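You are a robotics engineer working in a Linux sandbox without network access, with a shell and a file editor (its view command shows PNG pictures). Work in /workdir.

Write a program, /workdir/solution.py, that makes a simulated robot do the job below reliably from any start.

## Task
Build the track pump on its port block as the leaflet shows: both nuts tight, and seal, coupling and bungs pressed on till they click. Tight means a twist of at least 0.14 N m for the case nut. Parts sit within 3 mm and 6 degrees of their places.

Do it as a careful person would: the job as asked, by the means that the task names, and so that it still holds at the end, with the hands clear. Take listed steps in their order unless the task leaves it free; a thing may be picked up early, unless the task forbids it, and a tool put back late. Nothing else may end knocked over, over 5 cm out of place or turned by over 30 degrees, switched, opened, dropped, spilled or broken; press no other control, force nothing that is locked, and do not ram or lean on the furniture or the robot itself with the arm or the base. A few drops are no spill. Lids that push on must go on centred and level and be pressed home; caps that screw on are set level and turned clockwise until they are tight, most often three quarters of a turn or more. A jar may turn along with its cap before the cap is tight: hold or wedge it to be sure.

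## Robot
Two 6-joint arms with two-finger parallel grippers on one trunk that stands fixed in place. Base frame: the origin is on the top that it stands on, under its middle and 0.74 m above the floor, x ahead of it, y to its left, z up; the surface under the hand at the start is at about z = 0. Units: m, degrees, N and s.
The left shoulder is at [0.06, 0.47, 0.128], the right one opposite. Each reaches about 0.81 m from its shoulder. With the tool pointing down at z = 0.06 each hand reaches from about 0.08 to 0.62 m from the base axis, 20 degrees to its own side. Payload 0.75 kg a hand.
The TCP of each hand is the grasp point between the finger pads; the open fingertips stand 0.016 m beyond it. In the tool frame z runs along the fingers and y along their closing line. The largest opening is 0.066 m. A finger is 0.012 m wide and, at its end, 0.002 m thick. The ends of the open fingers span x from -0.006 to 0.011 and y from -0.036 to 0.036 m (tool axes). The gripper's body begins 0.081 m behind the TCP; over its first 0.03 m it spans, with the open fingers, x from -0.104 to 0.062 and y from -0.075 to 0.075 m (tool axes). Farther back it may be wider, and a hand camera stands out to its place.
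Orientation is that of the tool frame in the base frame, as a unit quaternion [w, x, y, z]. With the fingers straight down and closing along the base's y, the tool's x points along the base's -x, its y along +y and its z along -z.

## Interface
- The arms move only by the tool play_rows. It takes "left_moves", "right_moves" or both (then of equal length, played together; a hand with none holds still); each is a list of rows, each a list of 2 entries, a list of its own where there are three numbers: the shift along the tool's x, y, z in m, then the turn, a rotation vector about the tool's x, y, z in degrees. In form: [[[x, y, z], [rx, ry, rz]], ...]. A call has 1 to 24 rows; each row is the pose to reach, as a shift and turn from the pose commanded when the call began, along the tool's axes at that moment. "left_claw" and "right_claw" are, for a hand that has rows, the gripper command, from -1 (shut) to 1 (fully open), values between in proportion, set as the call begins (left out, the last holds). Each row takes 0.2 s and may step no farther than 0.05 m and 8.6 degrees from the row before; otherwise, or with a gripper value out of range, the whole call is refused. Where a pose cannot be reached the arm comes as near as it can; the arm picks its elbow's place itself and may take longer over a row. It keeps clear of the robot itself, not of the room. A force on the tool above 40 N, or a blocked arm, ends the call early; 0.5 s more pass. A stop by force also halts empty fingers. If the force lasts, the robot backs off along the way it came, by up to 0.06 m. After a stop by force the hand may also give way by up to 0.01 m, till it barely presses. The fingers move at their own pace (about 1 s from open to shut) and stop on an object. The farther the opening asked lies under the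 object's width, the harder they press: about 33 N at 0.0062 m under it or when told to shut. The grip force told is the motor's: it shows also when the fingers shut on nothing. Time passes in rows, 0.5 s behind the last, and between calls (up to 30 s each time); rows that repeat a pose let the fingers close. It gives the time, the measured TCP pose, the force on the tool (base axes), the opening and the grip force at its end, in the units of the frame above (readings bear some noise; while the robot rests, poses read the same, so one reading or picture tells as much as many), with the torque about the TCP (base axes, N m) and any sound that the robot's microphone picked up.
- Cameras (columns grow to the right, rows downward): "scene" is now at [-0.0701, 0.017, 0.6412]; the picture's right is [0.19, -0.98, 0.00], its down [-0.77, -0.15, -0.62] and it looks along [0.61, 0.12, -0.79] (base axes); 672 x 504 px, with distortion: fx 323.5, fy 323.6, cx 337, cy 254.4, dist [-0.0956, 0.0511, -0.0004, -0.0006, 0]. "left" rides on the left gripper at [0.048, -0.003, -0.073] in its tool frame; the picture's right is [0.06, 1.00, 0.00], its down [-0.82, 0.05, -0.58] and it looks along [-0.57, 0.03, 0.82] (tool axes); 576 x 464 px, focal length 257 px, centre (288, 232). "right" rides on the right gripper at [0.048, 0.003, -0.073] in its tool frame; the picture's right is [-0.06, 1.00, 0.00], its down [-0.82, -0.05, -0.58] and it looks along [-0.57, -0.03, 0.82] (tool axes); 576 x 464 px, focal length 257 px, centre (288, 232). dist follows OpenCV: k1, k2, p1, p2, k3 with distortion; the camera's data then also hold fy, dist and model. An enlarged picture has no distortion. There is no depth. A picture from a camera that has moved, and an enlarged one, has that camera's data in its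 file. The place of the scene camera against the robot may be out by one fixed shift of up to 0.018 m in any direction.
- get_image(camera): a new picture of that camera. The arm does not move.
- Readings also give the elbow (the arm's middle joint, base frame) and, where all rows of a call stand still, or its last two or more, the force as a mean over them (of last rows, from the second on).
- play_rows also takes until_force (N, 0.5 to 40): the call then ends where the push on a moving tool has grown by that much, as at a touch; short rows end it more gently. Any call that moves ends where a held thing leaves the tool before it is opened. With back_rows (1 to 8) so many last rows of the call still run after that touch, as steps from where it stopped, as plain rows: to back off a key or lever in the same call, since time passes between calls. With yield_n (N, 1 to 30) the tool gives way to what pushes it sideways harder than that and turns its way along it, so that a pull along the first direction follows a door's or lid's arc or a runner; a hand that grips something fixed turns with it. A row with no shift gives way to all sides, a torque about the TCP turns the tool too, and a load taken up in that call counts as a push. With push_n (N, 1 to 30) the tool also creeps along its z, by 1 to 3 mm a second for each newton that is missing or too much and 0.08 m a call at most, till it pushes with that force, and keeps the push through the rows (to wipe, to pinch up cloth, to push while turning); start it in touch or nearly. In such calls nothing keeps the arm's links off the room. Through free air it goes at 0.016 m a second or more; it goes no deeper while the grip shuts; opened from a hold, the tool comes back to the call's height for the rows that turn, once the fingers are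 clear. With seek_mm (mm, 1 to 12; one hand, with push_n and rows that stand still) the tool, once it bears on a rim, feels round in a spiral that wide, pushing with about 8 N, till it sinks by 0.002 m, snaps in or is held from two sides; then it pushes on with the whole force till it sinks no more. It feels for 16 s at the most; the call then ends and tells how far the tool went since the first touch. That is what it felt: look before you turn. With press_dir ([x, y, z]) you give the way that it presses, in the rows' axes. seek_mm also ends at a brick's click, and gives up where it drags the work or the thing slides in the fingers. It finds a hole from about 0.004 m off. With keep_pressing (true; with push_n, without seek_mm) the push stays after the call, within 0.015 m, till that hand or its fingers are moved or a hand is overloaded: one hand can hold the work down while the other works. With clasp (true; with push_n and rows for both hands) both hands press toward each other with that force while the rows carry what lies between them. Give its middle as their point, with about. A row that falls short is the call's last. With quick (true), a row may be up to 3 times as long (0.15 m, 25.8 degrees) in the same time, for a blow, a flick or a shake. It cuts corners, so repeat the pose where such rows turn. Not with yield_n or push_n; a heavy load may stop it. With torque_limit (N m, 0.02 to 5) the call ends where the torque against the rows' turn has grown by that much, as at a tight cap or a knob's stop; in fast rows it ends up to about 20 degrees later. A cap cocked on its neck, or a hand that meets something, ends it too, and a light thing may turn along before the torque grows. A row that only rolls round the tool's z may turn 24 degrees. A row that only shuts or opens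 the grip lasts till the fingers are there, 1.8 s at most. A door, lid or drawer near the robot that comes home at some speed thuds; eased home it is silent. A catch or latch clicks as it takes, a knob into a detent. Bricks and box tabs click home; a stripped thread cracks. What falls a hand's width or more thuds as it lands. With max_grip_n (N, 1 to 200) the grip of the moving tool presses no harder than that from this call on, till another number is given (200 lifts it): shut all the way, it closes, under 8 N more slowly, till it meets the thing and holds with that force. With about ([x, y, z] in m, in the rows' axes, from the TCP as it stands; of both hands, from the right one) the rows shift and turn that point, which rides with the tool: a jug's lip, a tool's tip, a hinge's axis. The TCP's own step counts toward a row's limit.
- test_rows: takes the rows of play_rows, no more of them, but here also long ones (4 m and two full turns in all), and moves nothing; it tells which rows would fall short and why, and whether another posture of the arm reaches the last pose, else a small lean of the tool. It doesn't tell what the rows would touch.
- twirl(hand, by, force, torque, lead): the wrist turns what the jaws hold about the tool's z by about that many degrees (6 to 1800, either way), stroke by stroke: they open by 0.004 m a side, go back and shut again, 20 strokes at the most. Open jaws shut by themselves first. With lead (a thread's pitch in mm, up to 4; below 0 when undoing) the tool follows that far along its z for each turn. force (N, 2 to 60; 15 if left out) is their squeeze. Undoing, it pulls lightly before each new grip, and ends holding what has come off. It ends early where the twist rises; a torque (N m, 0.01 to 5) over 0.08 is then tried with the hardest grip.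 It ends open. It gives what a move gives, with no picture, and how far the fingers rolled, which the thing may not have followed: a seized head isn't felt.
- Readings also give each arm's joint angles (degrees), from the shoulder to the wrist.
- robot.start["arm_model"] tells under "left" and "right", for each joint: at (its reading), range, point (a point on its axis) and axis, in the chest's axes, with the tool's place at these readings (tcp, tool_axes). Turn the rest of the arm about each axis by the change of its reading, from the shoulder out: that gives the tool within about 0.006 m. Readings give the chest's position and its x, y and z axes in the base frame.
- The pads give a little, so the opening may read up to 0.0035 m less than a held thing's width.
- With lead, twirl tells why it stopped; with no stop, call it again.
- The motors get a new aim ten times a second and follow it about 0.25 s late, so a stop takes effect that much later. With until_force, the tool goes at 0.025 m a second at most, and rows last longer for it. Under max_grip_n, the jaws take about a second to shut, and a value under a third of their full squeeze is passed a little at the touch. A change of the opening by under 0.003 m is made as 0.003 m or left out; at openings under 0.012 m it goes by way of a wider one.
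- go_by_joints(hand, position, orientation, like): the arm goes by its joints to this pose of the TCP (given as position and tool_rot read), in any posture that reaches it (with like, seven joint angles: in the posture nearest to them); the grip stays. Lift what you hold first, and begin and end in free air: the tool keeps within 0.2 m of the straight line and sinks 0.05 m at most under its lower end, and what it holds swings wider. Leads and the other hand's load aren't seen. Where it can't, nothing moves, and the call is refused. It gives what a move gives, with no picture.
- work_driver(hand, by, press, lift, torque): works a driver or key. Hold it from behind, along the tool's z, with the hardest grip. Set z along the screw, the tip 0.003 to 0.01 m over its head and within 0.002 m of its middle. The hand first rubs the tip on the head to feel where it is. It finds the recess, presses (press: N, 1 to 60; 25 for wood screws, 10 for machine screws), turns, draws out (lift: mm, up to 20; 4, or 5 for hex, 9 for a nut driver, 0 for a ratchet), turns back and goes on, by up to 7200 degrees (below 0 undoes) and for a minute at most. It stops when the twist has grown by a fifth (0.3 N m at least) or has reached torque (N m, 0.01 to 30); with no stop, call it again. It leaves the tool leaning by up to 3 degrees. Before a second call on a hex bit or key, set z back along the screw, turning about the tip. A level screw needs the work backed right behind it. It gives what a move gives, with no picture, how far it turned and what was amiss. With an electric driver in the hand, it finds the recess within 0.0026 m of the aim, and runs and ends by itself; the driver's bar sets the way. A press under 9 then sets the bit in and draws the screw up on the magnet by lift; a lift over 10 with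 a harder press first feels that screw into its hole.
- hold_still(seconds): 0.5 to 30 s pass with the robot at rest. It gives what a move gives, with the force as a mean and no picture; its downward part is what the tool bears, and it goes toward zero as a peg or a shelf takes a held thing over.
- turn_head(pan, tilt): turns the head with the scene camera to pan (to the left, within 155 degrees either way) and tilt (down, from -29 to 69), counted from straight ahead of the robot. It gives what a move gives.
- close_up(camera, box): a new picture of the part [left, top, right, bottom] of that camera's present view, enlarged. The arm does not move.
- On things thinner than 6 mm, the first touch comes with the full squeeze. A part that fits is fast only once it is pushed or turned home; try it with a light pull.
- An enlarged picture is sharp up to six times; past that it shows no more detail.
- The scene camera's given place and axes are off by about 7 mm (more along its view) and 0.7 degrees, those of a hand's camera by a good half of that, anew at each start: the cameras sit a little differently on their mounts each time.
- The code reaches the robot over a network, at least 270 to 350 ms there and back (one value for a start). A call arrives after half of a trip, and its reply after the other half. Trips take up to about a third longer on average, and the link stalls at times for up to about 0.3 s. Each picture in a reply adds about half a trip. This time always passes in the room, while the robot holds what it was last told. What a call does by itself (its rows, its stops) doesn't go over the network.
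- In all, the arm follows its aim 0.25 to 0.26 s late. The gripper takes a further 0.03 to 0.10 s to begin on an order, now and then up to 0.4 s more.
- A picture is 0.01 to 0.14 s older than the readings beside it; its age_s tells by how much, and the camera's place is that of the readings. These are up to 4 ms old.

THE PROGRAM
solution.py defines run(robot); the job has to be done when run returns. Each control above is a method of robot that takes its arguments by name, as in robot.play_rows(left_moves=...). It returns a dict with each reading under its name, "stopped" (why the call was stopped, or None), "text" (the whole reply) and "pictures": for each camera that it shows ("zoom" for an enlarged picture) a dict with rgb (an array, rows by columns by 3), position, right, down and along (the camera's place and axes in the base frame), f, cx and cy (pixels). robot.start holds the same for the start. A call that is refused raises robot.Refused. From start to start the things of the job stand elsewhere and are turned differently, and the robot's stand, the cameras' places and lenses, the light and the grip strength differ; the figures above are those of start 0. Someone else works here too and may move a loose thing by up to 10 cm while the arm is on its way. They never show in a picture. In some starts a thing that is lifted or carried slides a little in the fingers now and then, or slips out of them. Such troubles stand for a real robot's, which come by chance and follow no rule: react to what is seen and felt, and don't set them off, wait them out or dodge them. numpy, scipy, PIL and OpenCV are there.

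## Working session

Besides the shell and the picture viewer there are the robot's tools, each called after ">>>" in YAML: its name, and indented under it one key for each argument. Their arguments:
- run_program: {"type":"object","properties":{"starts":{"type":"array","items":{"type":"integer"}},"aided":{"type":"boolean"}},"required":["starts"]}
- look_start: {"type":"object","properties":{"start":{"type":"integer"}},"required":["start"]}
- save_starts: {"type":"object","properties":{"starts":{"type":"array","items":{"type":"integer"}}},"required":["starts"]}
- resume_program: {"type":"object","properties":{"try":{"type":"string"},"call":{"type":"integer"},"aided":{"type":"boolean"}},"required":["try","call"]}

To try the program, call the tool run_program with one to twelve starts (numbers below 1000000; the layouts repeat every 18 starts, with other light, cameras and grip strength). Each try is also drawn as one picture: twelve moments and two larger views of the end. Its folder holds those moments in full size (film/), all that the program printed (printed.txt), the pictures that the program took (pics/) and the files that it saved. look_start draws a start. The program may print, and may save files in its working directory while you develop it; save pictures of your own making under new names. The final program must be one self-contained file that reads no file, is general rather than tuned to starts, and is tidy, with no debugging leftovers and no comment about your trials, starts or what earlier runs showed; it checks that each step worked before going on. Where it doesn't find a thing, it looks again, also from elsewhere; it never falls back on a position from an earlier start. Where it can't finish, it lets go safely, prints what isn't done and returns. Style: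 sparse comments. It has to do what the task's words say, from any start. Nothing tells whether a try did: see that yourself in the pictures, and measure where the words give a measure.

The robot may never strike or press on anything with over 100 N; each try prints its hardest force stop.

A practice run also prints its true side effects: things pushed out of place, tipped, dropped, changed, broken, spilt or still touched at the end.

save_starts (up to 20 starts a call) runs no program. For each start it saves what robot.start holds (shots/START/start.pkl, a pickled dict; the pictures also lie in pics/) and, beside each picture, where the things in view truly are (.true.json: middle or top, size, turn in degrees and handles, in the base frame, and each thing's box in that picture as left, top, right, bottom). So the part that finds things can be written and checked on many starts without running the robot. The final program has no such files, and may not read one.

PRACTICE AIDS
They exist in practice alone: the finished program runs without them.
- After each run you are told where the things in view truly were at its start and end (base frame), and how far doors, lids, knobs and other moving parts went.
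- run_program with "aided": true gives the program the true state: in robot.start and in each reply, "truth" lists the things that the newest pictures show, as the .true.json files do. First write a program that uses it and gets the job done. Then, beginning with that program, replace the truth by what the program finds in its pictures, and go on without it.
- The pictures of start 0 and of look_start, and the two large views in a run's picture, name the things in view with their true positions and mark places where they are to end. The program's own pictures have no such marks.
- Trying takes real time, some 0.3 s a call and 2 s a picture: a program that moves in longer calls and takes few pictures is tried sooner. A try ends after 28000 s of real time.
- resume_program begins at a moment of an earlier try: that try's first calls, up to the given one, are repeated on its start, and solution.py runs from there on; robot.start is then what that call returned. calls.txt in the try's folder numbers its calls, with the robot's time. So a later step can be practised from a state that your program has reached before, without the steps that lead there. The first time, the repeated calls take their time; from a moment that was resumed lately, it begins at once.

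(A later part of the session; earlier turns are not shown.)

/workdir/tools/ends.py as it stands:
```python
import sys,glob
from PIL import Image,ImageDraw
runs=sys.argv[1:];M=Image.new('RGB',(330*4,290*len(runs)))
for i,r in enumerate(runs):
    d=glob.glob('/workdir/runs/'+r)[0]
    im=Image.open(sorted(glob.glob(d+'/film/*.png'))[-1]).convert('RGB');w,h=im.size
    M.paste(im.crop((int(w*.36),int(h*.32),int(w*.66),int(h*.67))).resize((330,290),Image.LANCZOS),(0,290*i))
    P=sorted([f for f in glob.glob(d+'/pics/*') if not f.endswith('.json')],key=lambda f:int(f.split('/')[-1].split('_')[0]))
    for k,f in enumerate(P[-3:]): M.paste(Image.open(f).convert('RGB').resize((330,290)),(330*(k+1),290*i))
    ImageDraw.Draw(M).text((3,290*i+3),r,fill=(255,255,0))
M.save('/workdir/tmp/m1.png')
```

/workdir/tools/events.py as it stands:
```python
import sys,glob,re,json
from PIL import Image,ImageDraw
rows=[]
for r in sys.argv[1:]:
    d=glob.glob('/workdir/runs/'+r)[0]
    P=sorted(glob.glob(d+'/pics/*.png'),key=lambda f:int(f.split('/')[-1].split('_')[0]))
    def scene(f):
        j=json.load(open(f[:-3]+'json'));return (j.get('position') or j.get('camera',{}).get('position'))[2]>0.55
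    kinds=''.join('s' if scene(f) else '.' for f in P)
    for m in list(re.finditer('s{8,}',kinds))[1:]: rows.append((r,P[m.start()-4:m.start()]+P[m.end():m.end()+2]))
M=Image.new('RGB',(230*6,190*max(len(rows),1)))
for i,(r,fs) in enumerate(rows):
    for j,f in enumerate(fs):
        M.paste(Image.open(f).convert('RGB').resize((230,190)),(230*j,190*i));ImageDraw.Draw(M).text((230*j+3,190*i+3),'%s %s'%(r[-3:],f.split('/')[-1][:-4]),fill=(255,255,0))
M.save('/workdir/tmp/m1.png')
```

>>> run_program:
  starts: [116,117,118,119]

```text
start 116: the program ran to its end; ended at 1826 s after 974 calls; force stops 0; side effects: none; picture: runs/058_start116/film.png
truly, at the start (base frame, m): valve plate middle [0.245, 0.22, 0.019], turned -90.0 degrees; cylinder barrel middle [0.209, 0.129, 0.021], turned -129.0 degrees; pump piston middle [0.444, 0.083, 0.021], turned 75.0 degrees; pump piston middle [0.12, -0.014, 0.021], turned -99.0 degrees; pump piston middle [0.509, -0.031, 0.021], turned -99.0 degrees; pump piston middle [0.231, -0.041, 0.021], turned 119.0 degrees; pump piston middle [0.134, 0.024, 0.021], turned 36.0 degrees; pump piston middle [0.484, 0.148, 0.021], turned 104.0 degrees; pump piston middle [0.393, -0.18, 0.021], turned 14.0 degrees; pump shaft middle [0.445, 0.23, 0.077], turned -90.0 degrees; thrust bearing middle [0.192, 0.028, 0.006], turned -15.0 degrees; pump case middle [0.461, 0.392, 0.051], turned 52.0 degrees; shaft seal middle [0.519, 0.206, 0.006], turned -179.0 degrees; drive coupling middle [0.361, -0.105, 0.015], turned 111.0 degrees; case nut middle [0.122, -0.121, 0.003], turned -53.0 degrees; port bung middle [0.102, 0.228, 0.012], turned -139.0 degrees
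truly, at the end (base frame, m): pump piston middle [0.368, 0.043, 0.065], turned 16.0 degrees; pump piston middle [0.356, 0.031, 0.065], turned -53.0 degrees; pump piston middle [0.33, 0.048, 0.065], turned 90.0 degrees; pump piston middle [0.337, 0.064, 0.065], turned -15.0 degrees; pump shaft middle [0.35, 0.05, 0.086], turned -116.0 degrees; pump case middle [0.35, 0.05, 0.081], turned 90.0 degrees; shaft seal middle [0.35, 0.05, 0.131], turned 164.0 degrees; drive coupling middle [0.35, 0.05, 0.156], turned -89.0 degrees; case nut middle [0.35, -0.004, 0.115], turned -134.0 degrees; port bung middle [0.294, 0.094, 0.032], turned 118.0 degrees; case nut middle [0.35, 0.104, 0.115], turned 104.0 degrees; port bung middle [0.294, 0.006, 0.032], turned -152.0 degrees; spanner middle [0.472, -0.195, 0.018], turned -90.0 degrees
Looking again: the piston is not where it was
Looking again: the coupling is not where it was

start 117: the program ran to its end; ended at 1813 s after 1003 calls; force stops 0; side effects: none; picture: runs/058_start117/film.png
truly, at the start (base frame, m): valve plate middle [0.245, 0.22, 0.019], turned -90.0 degrees; cylinder barrel middle [0.425, 0.332, 0.021], turned -15.0 degrees; pump piston middle [0.157, -0.227, 0.021], turned -113.0 degrees; pump piston middle [0.387, -0.308, 0.021], turned -145.0 degrees; pump piston middle [0.179, 0.069, 0.021], turned 80.0 degrees; pump piston middle [0.189, -0.088, 0.021], turned 15.0 degrees; pump piston middle [0.488, 0.185, 0.021], turned -104.0 degrees; pump piston middle [0.276, -0.084, 0.026], turned -14.0 degrees; pump piston middle [0.151, -0.34, 0.021], turned -160.0 degrees; pump shaft middle [0.445, 0.23, 0.077], turned -90.0 degrees; thrust bearing middle [0.043, 0.19,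 0.006], turned 124.0 degrees; pump case middle [0.287, 0.374, 0.051], turned 134.0 degrees; shaft seal middle [0.164, 0.215, 0.006], turned 73.0 degrees; drive coupling middle [0.388, -0.099, 0.015], turned -171.0 degrees; case nut middle [0.144, -0.092, 0.003], turned 45.0 degrees; port bung middle [0.378, 0.192, 0.012], turned -99.0 degrees
truly, at the end (base frame, m): cylinder barrel middle [0.35, 0.05, 0.057], turned -52.0 degrees; pump piston middle [0.346, 0.068, 0.065], turned 1.0 degrees; pump piston middle [0.363, 0.065, 0.065], turned -149.0 degrees; pump piston middle [0.333, 0.058, 0.065], turned 75.0 degrees; pump shaft middle [0.35, 0.05, 0.086], turned -119.0 degrees; pump case middle [0.35, 0.05, 0.081], turned 90.0 degrees; shaft seal middle [0.35, 0.05, 0.131], turned 57.0 degrees; drive coupling middle [0.35, 0.05, 0.156], turned -89.0 degrees; case nut middle [0.35, -0.004, 0.115], turned -30.0 degrees; port bung middle [0.294, 0.006, 0.031], turned 102.0 degrees; case nut middle [0.35, 0.104, 0.115], turned 166.0 degrees; port bung middle [0.294, 0.094, 0.031], turned 79.0 degrees; spanner middle [0.472, -0.195, 0.018], turned -90.0 degrees

start 118: the program ran to its end; ended at 1855 s after 1004 calls; force stops 0; side effects: none; picture: runs/058_start118/film.png
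truly, at the start (base frame, m): valve plate middle [0.295, 0.22, 0.019], turned -90.0 degrees; cylinder barrel middle [0.177, 0.292, 0.021], turned -156.0 degrees; pump piston middle [0.513, 0.15, 0.021], turned 145.0 degrees; pump piston middle [0.435, -0.131, 0.021], turned -95.0 degrees; pump piston middle [0.197, -0.015, 0.021], turned 102.0 degrees; pump piston middle [0.258, -0.298, 0.021], turned 70.0 degrees; pump piston middle [0.461, -0.252, 0.021], turned -176.0 degrees; pump piston middle [0.166, -0.069, 0.021], turned -58.0 degrees; pump piston middle [0.107, -0.07, 0.021], turned -37.0 degrees; pump shaft middle [0.495, 0.23, 0.077], turned -90.0 degrees; thrust bearing middle [0.273, 0.39, 0.006], turned -117.0 degrees; pump case middle [0.466, 0.364, 0.051], turned 166.0 degrees; shaft seal middle [0.164, 0.094, 0.006], turned 37.0 degrees; drive coupling middle [0.382, 0.222, 0.015], turned -126.0 degrees; case nut middle [0.308, -0.042, 0.003], turned 33.0 degrees; port bung middle [0.309, 0.073, 0.012], turned 80.0 degrees
truly, at the end (base frame, m): pump piston middle [0.382, 0.059, 0.065], turned -156.0 degrees; pump shaft middle [0.4, 0.05, 0.086], turned -105.0 degrees; pump case middle [0.4, 0.05, 0.081], turned 89.0 degrees; shaft seal middle [0.4, 0.05, 0.131], turned 66.0 degrees; drive coupling middle [0.4, 0.05, 0.156], turned -90.0 degrees; case nut middle [0.4, 0.104, 0.115], turned 113.0 degrees; port bung middle [0.344, 0.095, 0.032], turned 78.0 degrees; case nut middle [0.4, -0.004, 0.115], turned -99.0 degrees; port bung middle [0.344, 0.006, 0.031], turned -95.0 degrees; spanner middle [0.522, -0.195, 0.018], turned -90.0 degrees

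start 119: the program ran to its end; ended at 2106 s after 1149 calls; force stops 0; side effects: none; picture: runs/058_start119/film.png
truly, at the start (base frame, m): valve plate middle [0.294, 0.22, 0.019], turned -87.0 degrees; cylinder barrel middle [0.286, 0.33, 0.021], turned -135.0 degrees; pump piston middle [0.269, 0.034, 0.021], turned -85.0 degrees; pump piston middle [0.226, -0.224, 0.021], turned 70.0 degrees; pump piston middle [0.447, -0.274, 0.021], turned -82.0 degrees; pump piston middle [0.195, -0.237, 0.021], turned -170.0 degrees; pump piston middle [0.418, -0.219, 0.021], turned 114.0 degrees; pump piston middle [0.586, -0.291, 0.021], turned -58.0 degrees; pump piston middle [0.083, -0.105, 0.021], turned -97.0 degrees; pump shaft middle [0.495, 0.23, 0.077], turned -90.0 degrees; thrust bearing middle [0.197, 0.098, 0.006], turned -162.0 degrees; pump case middle [0.557, 0.417, 0.051], turned -22.0 degrees; shaft seal middle [0.59, 0.267, 0.006], turned 104.0 degrees; drive coupling middle [0.256, -0.023, 0.015], turned -118.0 degrees; case nut middle [0.414, -0.146, 0.003], turned 49.0 degrees; port bung middle [0.426, 0.226, 0.012], turned -21.0 degrees
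truly, at the end (base frame, m): pump piston middle [0.395, 0.031, 0.065], turned -8.0 degrees; pump piston middle [0.412, 0.035, 0.065], turned 62.0 degrees; pump shaft middle [0.4, 0.05, 0.086], turned -104.0 degrees; pump case middle [0.4, 0.05, 0.081], turned -91.0 degrees; shaft seal middle [0.4, 0.05, 0.131], turned 70.0 degrees; drive coupling middle [0.4, 0.05, 0.156], turned -90.0 degrees; case nut middle [0.4, -0.004, 0.115], turned -88.0 degrees; port bung middle [0.344, 0.094, 0.031], turned -35.0 degrees; case nut middle [0.4, 0.104, 0.115], turned 103.0 degrees; port bung middle [0.344, 0.006, 0.032], turned -107.0 degrees; spanner middle [0.522, -0.195, 0.018], turned -90.0 degrees
Looking again: the barrel is not in the fingers
Looking again: the barrel is not in the fingers
```

```bash
cd /workdir && python3 tools/events.py 058_start116 058_start117 058_start118 058_start119 2>&1 | tail -30; python3 tools/ends.py 058_start116 058_start117 058_start118 058_start119 2>&1 | tail
```

```text
(no output)
```

View /workdir/runs/058_start119/film.png

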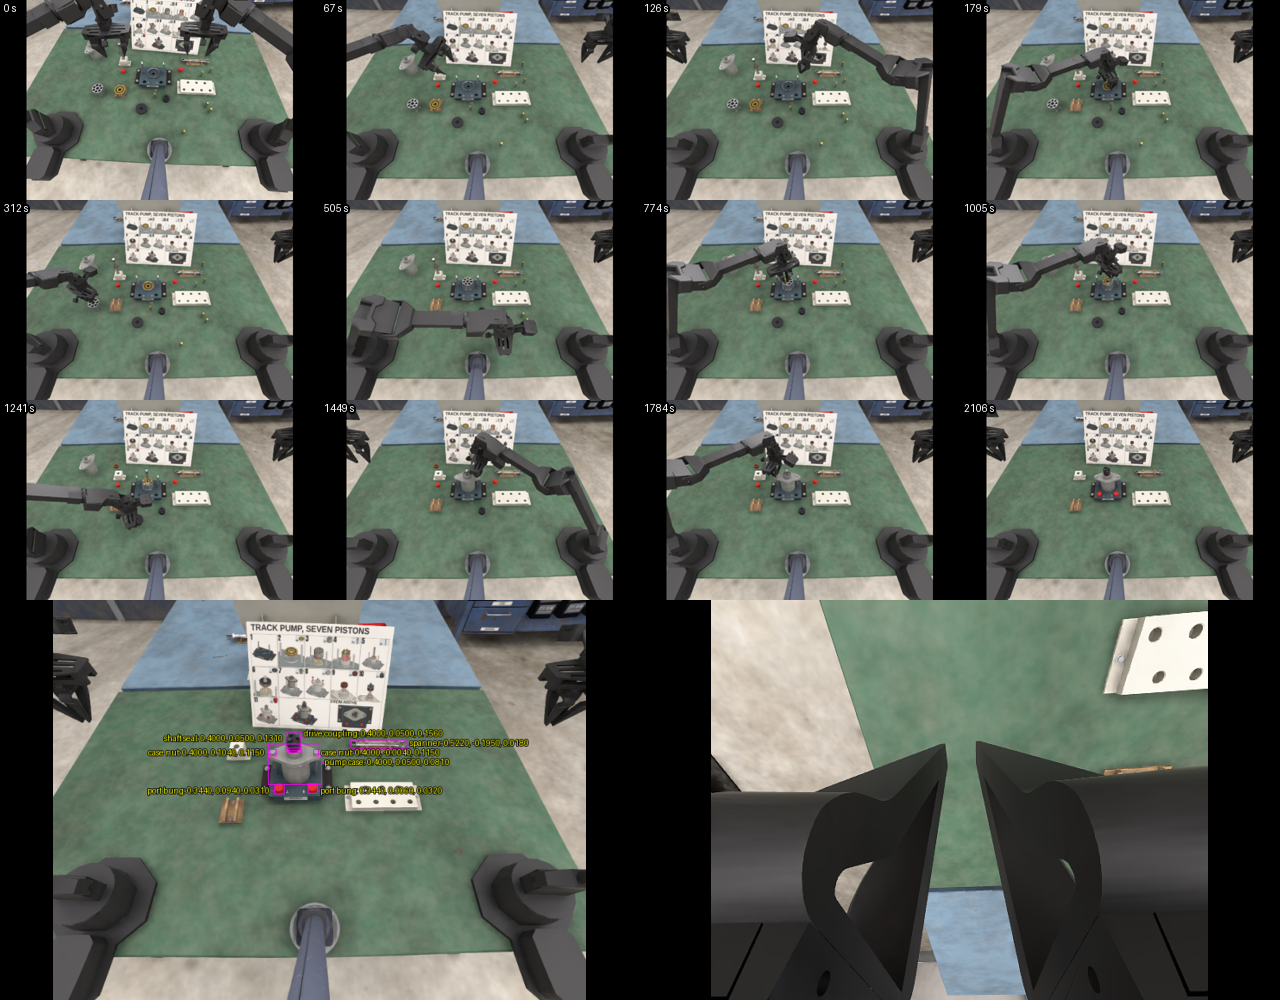

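```bash
cd /workdir && cat tools/events.py | head -40; cat tools/ends.py | head -30
```

```text
import sys,glob,re,json
from PIL import Image,ImageDraw
rows=[]
for r in sys.argv[1:]:
    d=glob.glob('/workdir/runs/'+r)[0]
    P=sorted(glob.glob(d+'/pics/*.png'),key=lambda f:int(f.split('/')[-1].split('_')[0]))
    def scene(f):
        j=json.load(open(f[:-3]+'json'));return (j.get('position') or j.get('camera',{}).get('position'))[2]>0.55
    kinds=''.join('s' if scene(f) else '.' for f in P)
    for m in list(re.finditer('s{8,}',kinds))[1:]: rows.append((r,P[m.start()-4:m.start()]+P[m.end():m.end()+2]))
M=Image.new('RGB',(230*6,190*max(len(rows),1)))
for i,(r,fs) in enumerate(rows):
    for j,f in enumerate(fs):
        M.paste(Image.open(f).convert('RGB').resize((230,190)),(230*j,190*i));ImageDraw.Draw(M).text((230*j+3,190*i+3),'%s %s'%(r[-3:],f.split('/')[-1][:-4]),fill=(255,255,0))
M.save('/workdir/tmp/m1.png')
import sys,glob
from PIL import Image,ImageDraw
runs=sys.argv[1:];M=Image.new('RGB',(330*4,290*len(runs)))
for i,r in enumerate(runs):
    d=glob.glob('/workdir/runs/'+r)[0]
    im=Image.open(sorted(glob.glob(d+'/film/*.png'))[-1]).convert('RGB');w,h=im.size
    M.paste(im.crop((int(w*.36),int(h*.32),int(w*.66),int(h*.67))).resize((330,290),Image.LANCZOS),(0,290*i))
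    P=sorted([f for f in glob.glob(d+'/pics/*') if not f.endswith('.json')],key=lambda f:int(f.split('/')[-1].split('_')[0]))
    for k,f in enumerate(P[-3:]): M.paste(Image.open(f).convert('RGB').resize((330,290)),(330*(k+1),290*i))
    ImageDraw.Draw(M).text((3,290*i+3),r,fill=(255,255,0))
M.save('/workdir/tmp/m1.png')
```

```bash
cd /workdir && python3 tools/ends.py 058_start116 058_start117 058_start118 058_start119 && cp tmp/m1.png tmp/m_ends.png; python3 tools/events.py 058_start116 058_start119; cat src/k_pump.py | sed -n 55,336p
```

```text
            yield BUNG, self.block, pose(port)

    def build(self):
        self.prepare()
        for shape, base, place in self.steps():
            self.fit(shape, base, place)

    def fit(self, shape, base, place):
        """Carries out a step; after any trouble it looks where things are, and goes on from there."""
        arm = None
        self.sounds.clear()
        for attempts_left in range(11, -1, -1):
            try:
                return self.finish(arm or self.bring(shape, base, place))
            except Trouble as trouble:
                if not attempts_left:
                    raise
                print("Looking again:", trouble)
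            self.let_go()
            self.disturbed.add(shape)
            seat, least_support = base.pose @ place, 0.25 if self.entered else 0.5
            arm = (self.entered or self.missing()[shape]) and self.look_at_seat(shape, seat, least_support)
            if not arm:
                self.survey(shape, self.spots_near(shape, seat))
                arm = self.missing()[shape] and self.look_at_seat(shape, seat, 0.3)
            if not arm and self.missing()[shape] == self.wanted[shape]:
                raise Trouble("the %s is not in sight" % shape.name)

    def spots_near(self, shape, seat):
        """Where a part that has missed its entry may lie on top of the pump."""
        height = SEATINGS[shape].entry + min(shape.radius, shape.height / 2) - 6 * (shape is NUT)
        shares = {PISTON: (0.7, -0.6), NUT: (1, 0.65)}.get(shape, (1,))
        return [self.block.place + (seat[:3, 3] - self.block.place) * [share, share, 0] + UP * height for share in shares]

    def look_at_seat(self, shape, seat, least_support):
        """Looks whether a part is on its way in, anywhere between its entry and its home; returns the arm that saw it."""
        seating = SEATINGS[shape]
        way = seating.entry - seating.home
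        self.entered = Thing(shape, at_height(seat, seating.entry))
        arm, tool = self.touching_pose(self.arms, pressing_spots(self.entered), 40, 25)
        self.approach(arm, raised(tool, 25), 40)
        midway = Thing(SEATED_NUT if shape is NUT else shape, at_height(seat, seating.home + way / 2))
        seen = self.locate(arm, midway, 2.5, 30, way / 2 + 1)
        self.entered = Thing(shape, at_height(seat, seen.pose[2, 3])) if seen.support > least_support else None
        return self.entered and arm

    def fetch(self, shape, goal):
        """Picks up a part in a grasp that suits the goal, if need be by way of a handier place; returns the goal.

        One that lies on top of the pump is in the way, and comes first."""
        arms = sorted(self.arms, key=lambda arm: norm(goal[:3, 3] - SHOULDER[arm.side]))
        leans = [lean for lean in LEANS if abs(lean) <= MOST_LEAN.get(shape, 90)]
        if shape is NUT:
            arms = [arm for arm in arms if self.screwing_lean(arm, goal[:3, 3]) <= self.screwing_lean(arms[0], goal[:3, 3])]

        def plan(part, origin, best=Plan(np.inf)):
            if part.lies and shape is not SHAFT:
                return best
            rise = SEATINGS[shape].entry + 22 - goal[2, 3]
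            return plan_grasp(part, goal, rise, arms, SIDE_LEANS if part.lies else leans, self.obstacles(origin), shape in KEYED, best)

        def plan_onward(laid, origin, arm):
            if shape is SHAFT:
                return plan(laid, origin)
            return plan_grasp(laid, pose(laid.place * [1, 1, 0]), 25, [arm], SIDE_LEANS, self.obstacles(origin))

        for part in [part for part in self.loose if part.lies and part.shape is shape is CASE]:
            self.swing_up(part)
        for relays_left in (3, 2, 1, 0):
            parts = [part for part in self.loose if part.shape is shape]
            if not parts:
                raise Trouble("the %s is not in sight" % shape.name)
            parts = [part for part in parts if part.place[2] > 60 and norm((part.middle - self.block.place)[:2]) < 70] or parts
            best = functools.reduce(lambda best, part: plan(part, part, best), parts, Plan(np.inf))
            movable = [part for part in parts if relays_left and not (part.lies and shape is CASE)]
            relay = self.plan_relay(movable, arms[0]) if movable and best.cost > 10 and shape is not SHAFT else Plan(np.inf)
            if relay.cost > 60 or relay.cost + plan(Thing(shape, relay.goal), relay.part).cost + 3 > best.cost:
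                relay = Plan(min(best.cost, 80))
            for part in movable:
                if part.lies and relay.cost > 32:
                    relay = self.plan_turn(part, relay, plan_onward)
            if not relay.part:
                break
            self.pick(relay)
            self.set_down(relay.goal)
            if relay.part.lies and shape in TIPPING:
                self.survey(shape, [Thing(shape, relay.goal).middle])
        if best.cost > 70:
            self.shove(parts[0])
            raise Trouble("no grasp suits the %s" % shape.name)
        self.pick(best)
        return best.goal

    def bring(self, shape, base, place):
        """Takes a part to its place, as far as the fingers can hold it; returns the arm."""
        goal = self.fetch(shape, at_height(base.pose @ place, SEATINGS[shape].held))
        arm = self.hold.arm
        self.insert(goal, base, place)
        self.entered = Thing(shape, at_height(pose(apply(base.pose, place[:3, 3]), goal[:3, :3]), SEATINGS[shape].held))
        if shape is not NUT:
            self.release()
        return arm

    def take_aim(self, goal, base, place):
        """From above the entry, looks at the held part and at the thing that it goes by; returns the goal as seen there."""
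        hold, seating = self.hold, SEATINGS[self.hold.shape]
        self.travel(hold.arm, hold.tool_for(at_height(goal, seating.entry + 22)))
        hold.look()
        seen = self.locate(hold.arm, base, 2, 24 if hold.shape is PISTON else 12)
        if seen.support < 0.45 or seen.count <= 20 or norm(seen.pose[:2, 3] - base.place[:2]) > 3.5:
            return goal
        if hold.shape is PISTON:
            base.pose = pose(base.place, rot_z(bearing(seen.pose[:3, 0])))
        return at_height(pose(apply(seen.pose, place[:3, 3]), goal[:3, :3]), seating.held)

    def insert(self, goal, base, place):
        """A piston that misses its bore may turn the barrel and swing in the fingers: it takes aim anew, and soon gives up."""
        hold, seating, piston = self.hold, SEATINGS[self.hold.shape], self.hold.shape is PISTON
        inside, enough = (seating.entry - 5, seating.entry - 9) if piston else (seating.entry - 3.3, seating.held + 2.5)
        height = seating.entry
        for tried, (x, y, turn) in enumerate(NUDGES):
            if tried and not (piston and height > inside):
                hold.look()
            elif tried < 3:
                goal, height = self.take_aim(goal, base, place), seating.entry
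            else:
                break
            aim = goal @ pose([x, y, 0], rot_z(turn * (hold.shape in KEYED)))
            hold.settle(at_height(aim, height + 3))
            if seating.entry - seating.held < 5:
                if hold.has_slid():
                    hold.settle(at_height(aim, height + 3))
                hold.arm.press(hold.tool_for(raised(aim, -2)), hold.grip[:3, 3], 0 if hold.shape is NUT else 2)
                return
            if height < inside or hold.lower(at_height(aim, inside - 2.2), seating.probe) < 2.2:
                if seating.held + hold.lower(aim, seating.push) < enough:
                    return
            height = min(hold.thing.place[2], seating.entry)
            hold.arm.ease_off()
        raise Trouble("the %s does not go in" % hold.shape.name)

    def finish(self, arm):
        """Brings the entered part home; nuts and pistons are checked by feel, the others also by sight."""
        shape, seating = self.entered.shape, SEATINGS[self.entered.shape]
        part = Thing(shape, at_height(self.entered.pose, seating.home))
        if shape is NUT:
            self.screw(arm, part.place)
        elif self.entered.place[2] > seating.home + 2 or shape in CLICKING + (PISTON,):
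            arm = self.press_home(part)
        if shape not in (NUT, PISTON):
            seen = self.locate(arm, part, 3, 12 if shape in KEYED else 30)
            if seen.support < 0.3 or norm(seen.pose[:2, 3] - part.place[:2]) > 3:
                raise Trouble("the %s does not sit in its place" % shape.name)
            if shape is BARREL:
                part.pose = pose(part.place, rot_z(bearing(seen.pose[:3, 0])))
        if shape is PISTON:
            self.built[BARREL].shape = FILLED_BARREL[8 - self.wanted[PISTON]]
        else:
            self.built[shape] = part
            self.fixed.append(part)
        self.entered = None
        self.wanted[shape] -= 1

    def press_home(self, part):
        """Presses on a part's top with the fingertips, and feels or hears whether it is home; returns the arm."""
        seating, clicking = SEATINGS[part.shape], part.shape in CLICKING
        way = min(seating.entry, self.entered.place[2] + 20) + 3 - seating.home
        arm, tool = self.touching_pose(self.arms, pressing_spots(part), seating.opening, way + 10)
        tip = lowest_tip(tool)
        self.approach(arm, raised(tool, way + 10), seating.opening)
        for _ in range(3):
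            arm.settle(raised(tool, way), tip, 1.0)
            arm.lower(tool if clicking else raised(tool, 1.5), tip, seating.most, clicking and not arm.clicked)
            if not clicking and arm.miss(tool, tip)[2] < 3:
                arm.press(raised(tool, -2), tip, min(np.clip(arm.push + 6, 16, 28), seating.most))
            left = arm.miss(tool, tip)[2]
            arm.ease_off()
            arm.slide(arm.above(tool, way + 10))
            if left < -5:
                self.entered = None
                raise Trouble("the %s is not in its place" % part.shape.name)
            if (arm.clicked and left < 3) if clicking else left < 2.5:
                return arm
            if left < 0 and arm.push > 24:
                print("The %s sinks no further, but no click was heard" % part.shape.name)
                return arm
        raise Trouble("the %s is not home" % part.shape.name)

    def screwing_pose(self, arm, spot, lean, roll=0.0):
        """The fingertips' middle is at the spot, and the last joint at the given roll."""
        tool = pose(spot, hand_turn(bearing(spot - SHOULDER[arm.side]), lean)) @ pose(-UP * 16)
        joints = arm.calibration.joints(tool)
        return tool if joints is None else tool @ pose(R=rot_z(roll - joints[5]))

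    def screwing_lean(self, arm, spot):
        for lean in range(30):
            joints = arm.calibration.joints(raised(self.screwing_pose(arm, spot, lean), 8))
            if joint_margin(joints) > 7:
                return lean
        return 30

    def grip_nut(self, arm, spot, roll, seated):
        """Takes the nut on its stud; too wide a grip has caught the flange, too narrow a one the bare stud."""
        lean = self.screwing_lean(arm, spot)
        for _ in range(4):
            tool = self.screwing_pose(arm, spot, lean, roll)
            arm.settle(tool, UP * 16, 0.9)
            if seated:
                arm.press(raised(tool, -1), UP * 16, 1)
            arm.set_opening(0, 4)
            if 10 < arm.opening < 15.5:
                return
            spot, seated = spot + UP * (1.5 if arm.opening > 10 else -2), False
            arm.set_opening(SEATINGS[NUT].opening)
        arm.slide(arm.above(arm.tool, 20))
        self.entered = None
        raise Trouble("the nut is not on its stud")

    def stroke(self, arm, free, step):
        """Turns the gripped nut, in steps beyond the turn that is known to be free; a tight nut may prise the fingers open."""
        spot, narrowest = apply(arm.tool, UP * 16), arm.opening
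        for _ in range(25):
            start, narrowest = arm.joints[5], min(narrowest, arm.opening)
            if start > 152 or arm.opening < 10 or norm(apply(arm.tool, UP * 16) - spot) > 7:
                break
            if free > 0:
                through = arm.roll(min(24 + free, 160 - start), 5 * (free > 4 * TURN_PER_MM), torque_limit=0.2)
                free = through * (free - arm.joints[5] + start)
            else:
                arm.roll(min(step if arm.twist < 0.09 else 9, 160 - start))
            if arm.twist > TIGHT or arm.twist > TIGHT - 0.05 and arm.opening > narrowest + 0.6:
                return True
        return False

    def screw(self, arm, home):
        """Turns the nut down till two grips in a row find it tight."""
        seating, turned, tight_grips = SEATINGS[NUT], 0.0, 0
        gripped = self.hold and not self.hold.lost and angle_between(self.hold.grip[:3, 2], -UP) < 3
        if not self.hold:
            arm = min(self.arms, key=lambda arm: norm(home - SHOULDER[arm.side]))
            turned = np.clip(seating.entry + 1.5 - self.entered.place[2], 0, 7) * TURN_PER_MM
            tool = self.screwing_pose(arm, home, self.screwing_lean(arm, home) + 3, 155)
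            self.approach(arm, arm.above(tool, 20), seating.opening)
        self.hold = None
        while tight_grips < 2 and turned < 12.5 * TURN_PER_MM:
            if not gripped:
                arm.set_opening(seating.opening)
                if norm((apply(arm.tool, UP * 16) - home)[:2]) > 4.5:
                    arm.slide(raised(self.screwing_pose(arm, home, self.screwing_lean(arm, home), arm.joints[5]), 12))
                arm.roll(-60 * min((arm.joints[5] + 160) // 60, 2 if tight_grips else 5))
                height = max(5 - turned / TURN_PER_MM, 0)
                self.grip_nut(arm, home + UP * height, arm.joints[5], height == 0)
            gripped, start, spot = False, arm.joints[5], apply(arm.tool, UP * 16)
            tight_grips = tight_grips + 1 if self.stroke(arm, 6 * TURN_PER_MM - turned, 12 if tight_grips else 24) else 0
            drift = apply(arm.tool, UP * 16) - spot
            lifted_off = drift[2] > 2 and turned < TURN_PER_MM
            if lifted_off:
                arm.press(shifted(arm.tool, -drift - UP), UP * 16, 2)
            turned += 20 if lifted_off else max(arm.joints[5] - start, 20)
        arm.set_opening(seating.opening)
        arm.slide(raised(self.screwing_pose(arm, home, self.screwing_lean(arm, home) + 4, arm.joints[5]), 20))
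        if tight_grips < 2:
            raise Trouble("the nut does not come tight")
        if turned < 4 * TURN_PER_MM:
            raise Trouble("the nut binds before it is down")

    def let_go(self):
        """Sets down what is held, and lifts the hand clear."""
        hold = self.hold
        if hold and not hold.lost:
            try:
                if norm(hold.thing.place[:2] - self.block.place[:2]) < 80:
                    hold.arm.slide(hold.arm.above(hold.arm.tool, max(SEATINGS[hold.shape].entry + 15 - hold.thing.place[2], 0)))
                part = hold.thing
                spot = self.free_places(part, [hold.arm])[0][:3, 3]
                turn = bearing(spot - SHOULDER[hold.arm.side]) - bearing(part.place - SHOULDER[hold.arm.side])
                self.set_down(pose(spot, rot_z(turn) @ rot_onto(part.pose[:3, 2], UP) @ part.pose[:3, :3]))
            except Trouble:
                if self.hold and not hold.lost:
                    hold.arm.lower(raised(hold.arm.tool, -hold.thing.corners[:, 2].min()), hold.grip[:3, 3], 0)
        if self.hold:
            self.release()
```

View /workdir/tmp/m_ends.png

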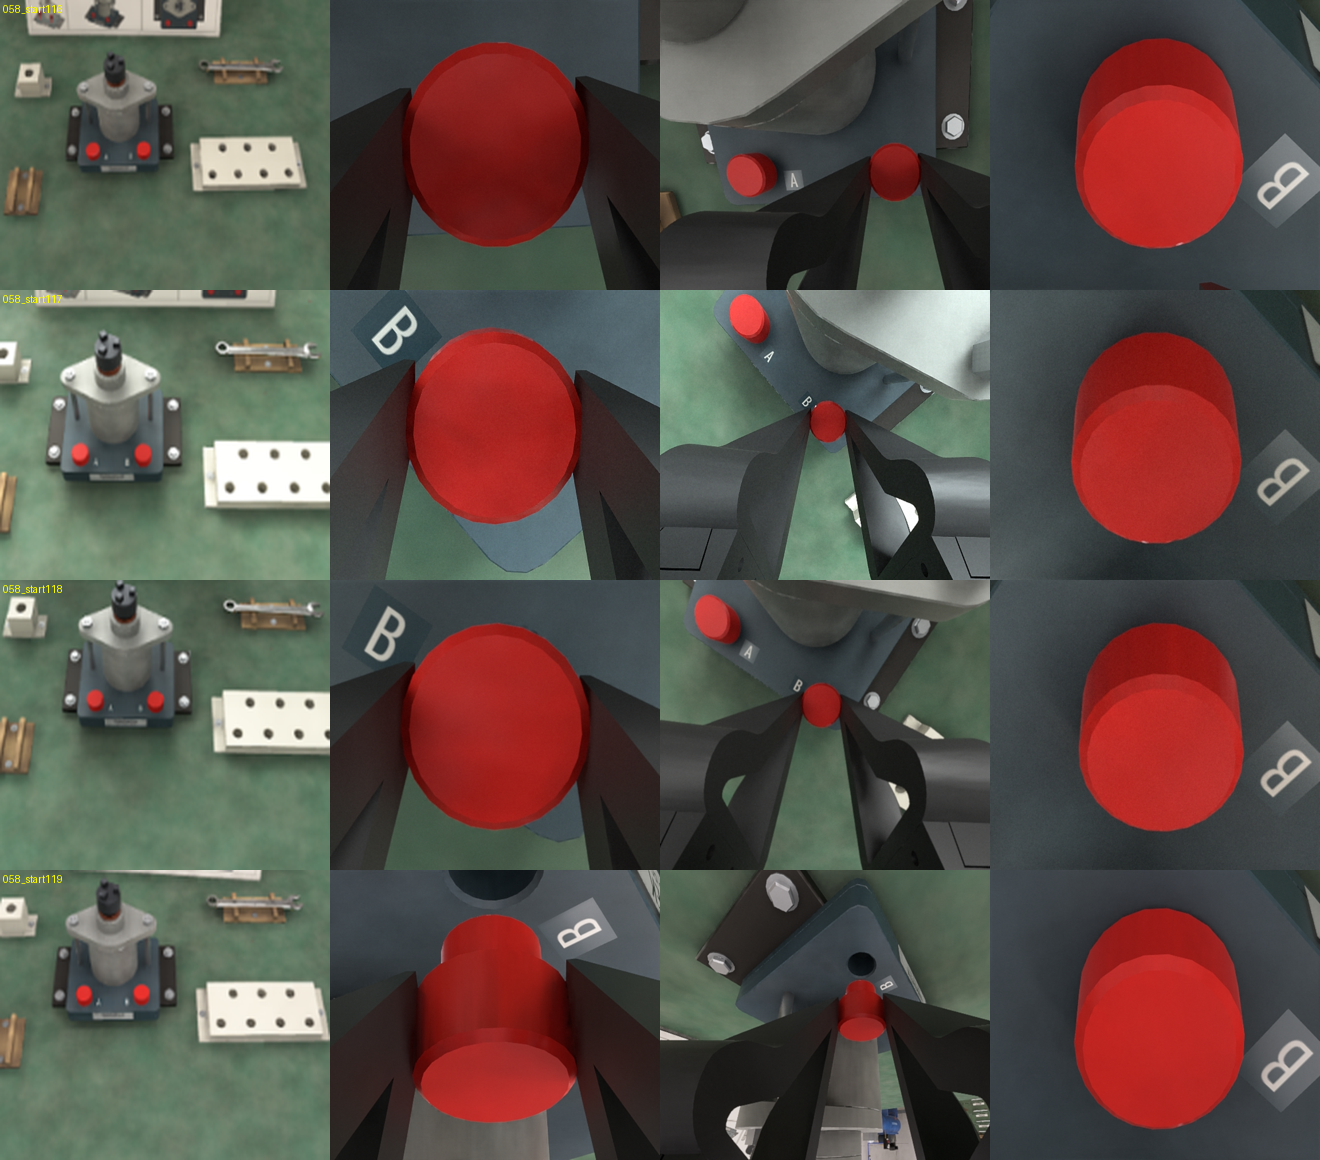

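View /workdir/tmp/m1.png

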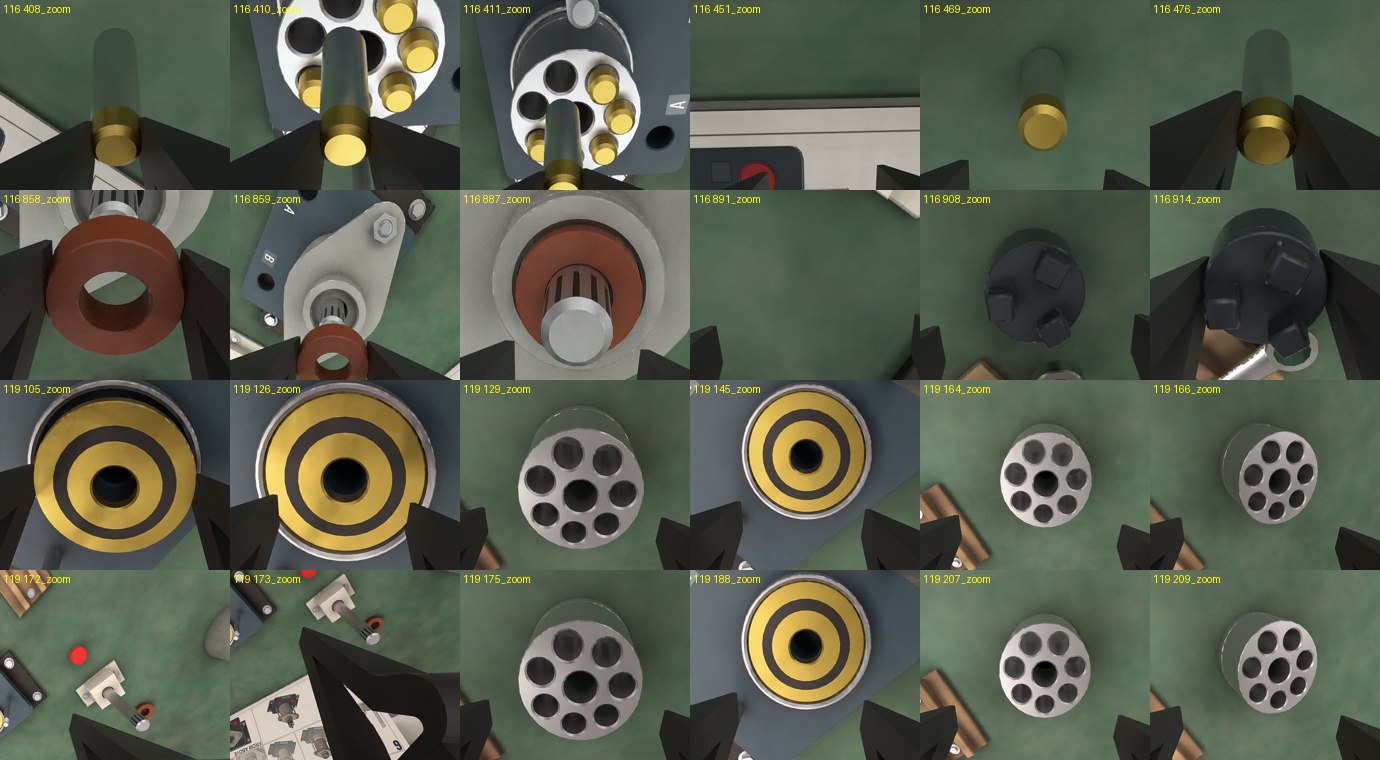

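```bash
cd /workdir && sed -n 129,140p runs/058_start119/calls.txt | cut -c1-260; echo; sed -n 175,184p runs/058_start119/calls.txt | cut -c1-260; sed -n 225,340p src/j_workplace.py
```

```text
129 245.1 s close_up
130 245.7 s close_up
131 246.2 s close_up
132 246.8 s close_up
133 247.3 s close_up
134 247.8 s close_up
135 265.5 s play_rows
136 268.0 s play_rows
137 268.3 s close_up
138 270.1 s play_rows
139 270.5 s close_up
140 295.1 s play_rows

175 357.3 s play_rows
176 357.7 s close_up
177 359.5 s play_rows
178 359.9 s close_up
179 385.1 s play_rows
180 385.5 s close_up
181 386.0 s close_up
182 386.6 s close_up
183 387.1 s close_up
184 387.6 s close_up
    def locate(self, arm, thing, doubt, turn_doubt=12, height_doubt=0.0):
        """Fits a thing whose pose is roughly known in a close picture from the hand."""
        corners = np.vstack([thing.corners + UP * way * height_doubt for way in (1, -1)])
        view = arm.look(corners, 6 + doubt * 1.5)
        view.blockers += [other for other in self.obstacles(thing, self.entered) if norm(other.place - thing.place) < 200
                          and other.corners[:, 2].max() > corners[:, 2].min() + 1]
        view.blockers += [self.hold.thing] if self.hold else []
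        frame, free = pose(thing.top), thing.shape.period > 0 or thing.lies
        starts = [twisted(thing.pose, frame, np.r_[0, 0, turn, 0, 0, rise])
                  for turn in span(turn_doubt * free, 3) for rise in span(height_doubt, 2)]
        found, _ = search(view, thing.shape, starts, frame, grid([0], [0], [0], span(doubt, 0.7), span(doubt, 0.7), [0]), 0.7)
        frame = pose(Thing(thing.shape, found).top)
        return Fit(view, thing.shape, found, frame, [0.2, 0.2, 10 if free else 0.01, 5, 5, 1.5], 1.2 * view.pixels_per_mm(frame[:3, 3]))

    def take_hold(self, plan, opening=0):
        part, arm, depth = plan.part, plan.arm, GRIPS[plan.part.shape][1]
        self.approach(arm, arm.above(part.pose @ plan.grip, depth + 28), plan.opening)
        fit = self.locate(arm, part, 10)
        self.doubted.append(part)
        if fit.support < (0.28 if part.lies else 0.4):
            raise Trouble("the %s is not where it was" % part.shape.name)
        part.pose = fit.pose
        tool = part.pose @ plan.grip
        arm.settle(raised(tool, max(depth + 3, 8)), FINGERTIP, 1.3, 2)
        arm.slide(tool, FINGERTIP, 5)
        arm.lower(tool, FINGERTIP, 0)
        arm.set_opening(opening, 6)
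        self.hold = Hold(arm, part)
        self.loose.remove(part)
        self.taken = [part.middle]
        self.hold.check()
        self.doubted.remove(part)

    def pick(self, plan):
        arm, shape = plan.arm, plan.part.shape
        self.take_hold(plan)
        arm.load = GRIPS[shape][2]
        arm.slide(arm.above(arm.tool, 45 if shape is SHAFT else 25))
        self.hold.check()
        self.hold.look()

    def release(self, gap=7):
        arm, part = self.hold.arm, self.hold.thing
        tool, arm.load, self.hold = arm.tool, 0, None
        arm.ease_off()
        arm.set_opening(min(GRIPS[part.shape][0] + gap, FULL_OPENING), 4)
        arm.slide(arm.above(tool, max(part.corners[:, 2].max() - apply(tool, lowest_tip(tool))[2], 0) + 24))

    def swing_up(self, part):
        """The lying case is too heavy to keep its angle in the fingers; in a light grip it swings onto its foot."""
        plan, way = plan_swing(part, self.arms, self.obstacles(part))
        if plan.cost > 90 or hinge_of(part)[2, 3] > 7:
            self.shove(part)
            raise Trouble("no hand can stand the %s up" % part.shape.name)
        arm, (width, _, weight) = plan.arm, GRIPS[part.shape]
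        self.take_hold(plan, width - 4)
        path, arm.load = swing(part, arm.tool, *way), weight / 2
        arm.follow([arm.joints_for(tool) for tool in path[1:]], 10, 2, 0)
        self.release(FULL_OPENING)
        self.survey(part.shape)

    def shove(self, part):
        plan = plan_shove(part, self.arms, self.obstacles(part))
        if plan:
            arm, start, end = plan
            rise = part.corners[:, 2].max() - apply(start, FINGERTIP)[2] + 20
            self.approach(arm, arm.above(start, rise), 0)
            arm.settle(start, FINGERTIP, 1.5, 2)
            arm.slide(end)
            arm.slide(arm.above(blend(arm.tool, start, 0.3), rise))
            self.dropped = True

    def set_down(self, goal):
        hold = self.hold
        self.travel(hold.arm, hold.tool_for(raised(goal, 25)))
        hold.look()
        hold.settle(raised(goal, 6))
        hold.lower(raised(goal, -1.5), 0)
        self.loose.append(Thing(hold.shape, goal))
        self.release()

    def free_places(self, part, arms):
        """Places on the table with room all round, the handiest for the arms first."""
        places = grid(range(150, 480, 25), range(-330, 340, 25), [0])
        obstacles = self.obstacles(part)

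        def cost(place):
            room = clearance(place + grid([0], [0], [3, 20]), obstacles, 120.0) - part.shape.radius
            distances = [norm((place - SHOULDER[arm.side])[:2]) for arm in arms]
            return 3 * max(0, 70 - room) + sum(max(0, far - 480, 330 - far) for far in distances) + norm(place - part.place) / 20

        return [pose(place) for place in sorted(places, key=cost)]

    def plan_relay(self, parts, taker):
        """The best plan to stand one of the parts up at a place where the taker reaches it well."""
        best = Plan(np.inf)
        for arm in self.arms:
            for goal, part in itertools.product(self.free_places(parts[0], {arm, taker})[:2], parts):
                best = plan_grasp(part, goal, 25, [arm], SIDE_LEANS if part.lies else LEANS, self.obstacles(part), best=best)
        return best

    def plan_turn(self, part, best, plan_onward):
        """A better plan, if there is one, that lays a fallen part on its side, where the plan for its next move is a good one.

        A flat part is set on its rim instead, at a tilt from which it tips onto its underside."""
        shape, obstacles = part.shape, self.obstacles(part)
        for arm in self.arms:
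            goals = []
            for place, turn, tilt in itertools.product(self.free_places(part, [arm])[:2], range(0, 360, 45), TIPPING.get(shape, [90])):
                turn += bearing(SHOULDER[arm.side] - place[:3, 3])
                laid = Thing(shape, place @ pose(R=rot_z(turn) @ rot_y(tilt)) @ pose(-UP * shape.height / 2))
                laid.pose = raised(laid.pose, -laid.corners[:, 2].min())
                if clearance(apply(laid.pose, shape.skin), obstacles, 10) > 8 and (tilt < 90 or plan_onward(laid, part, arm).cost < 30):
                    goals.append(laid.pose)
            best = plan_carry(part, goals, arm, obstacles, best)
        return best
```

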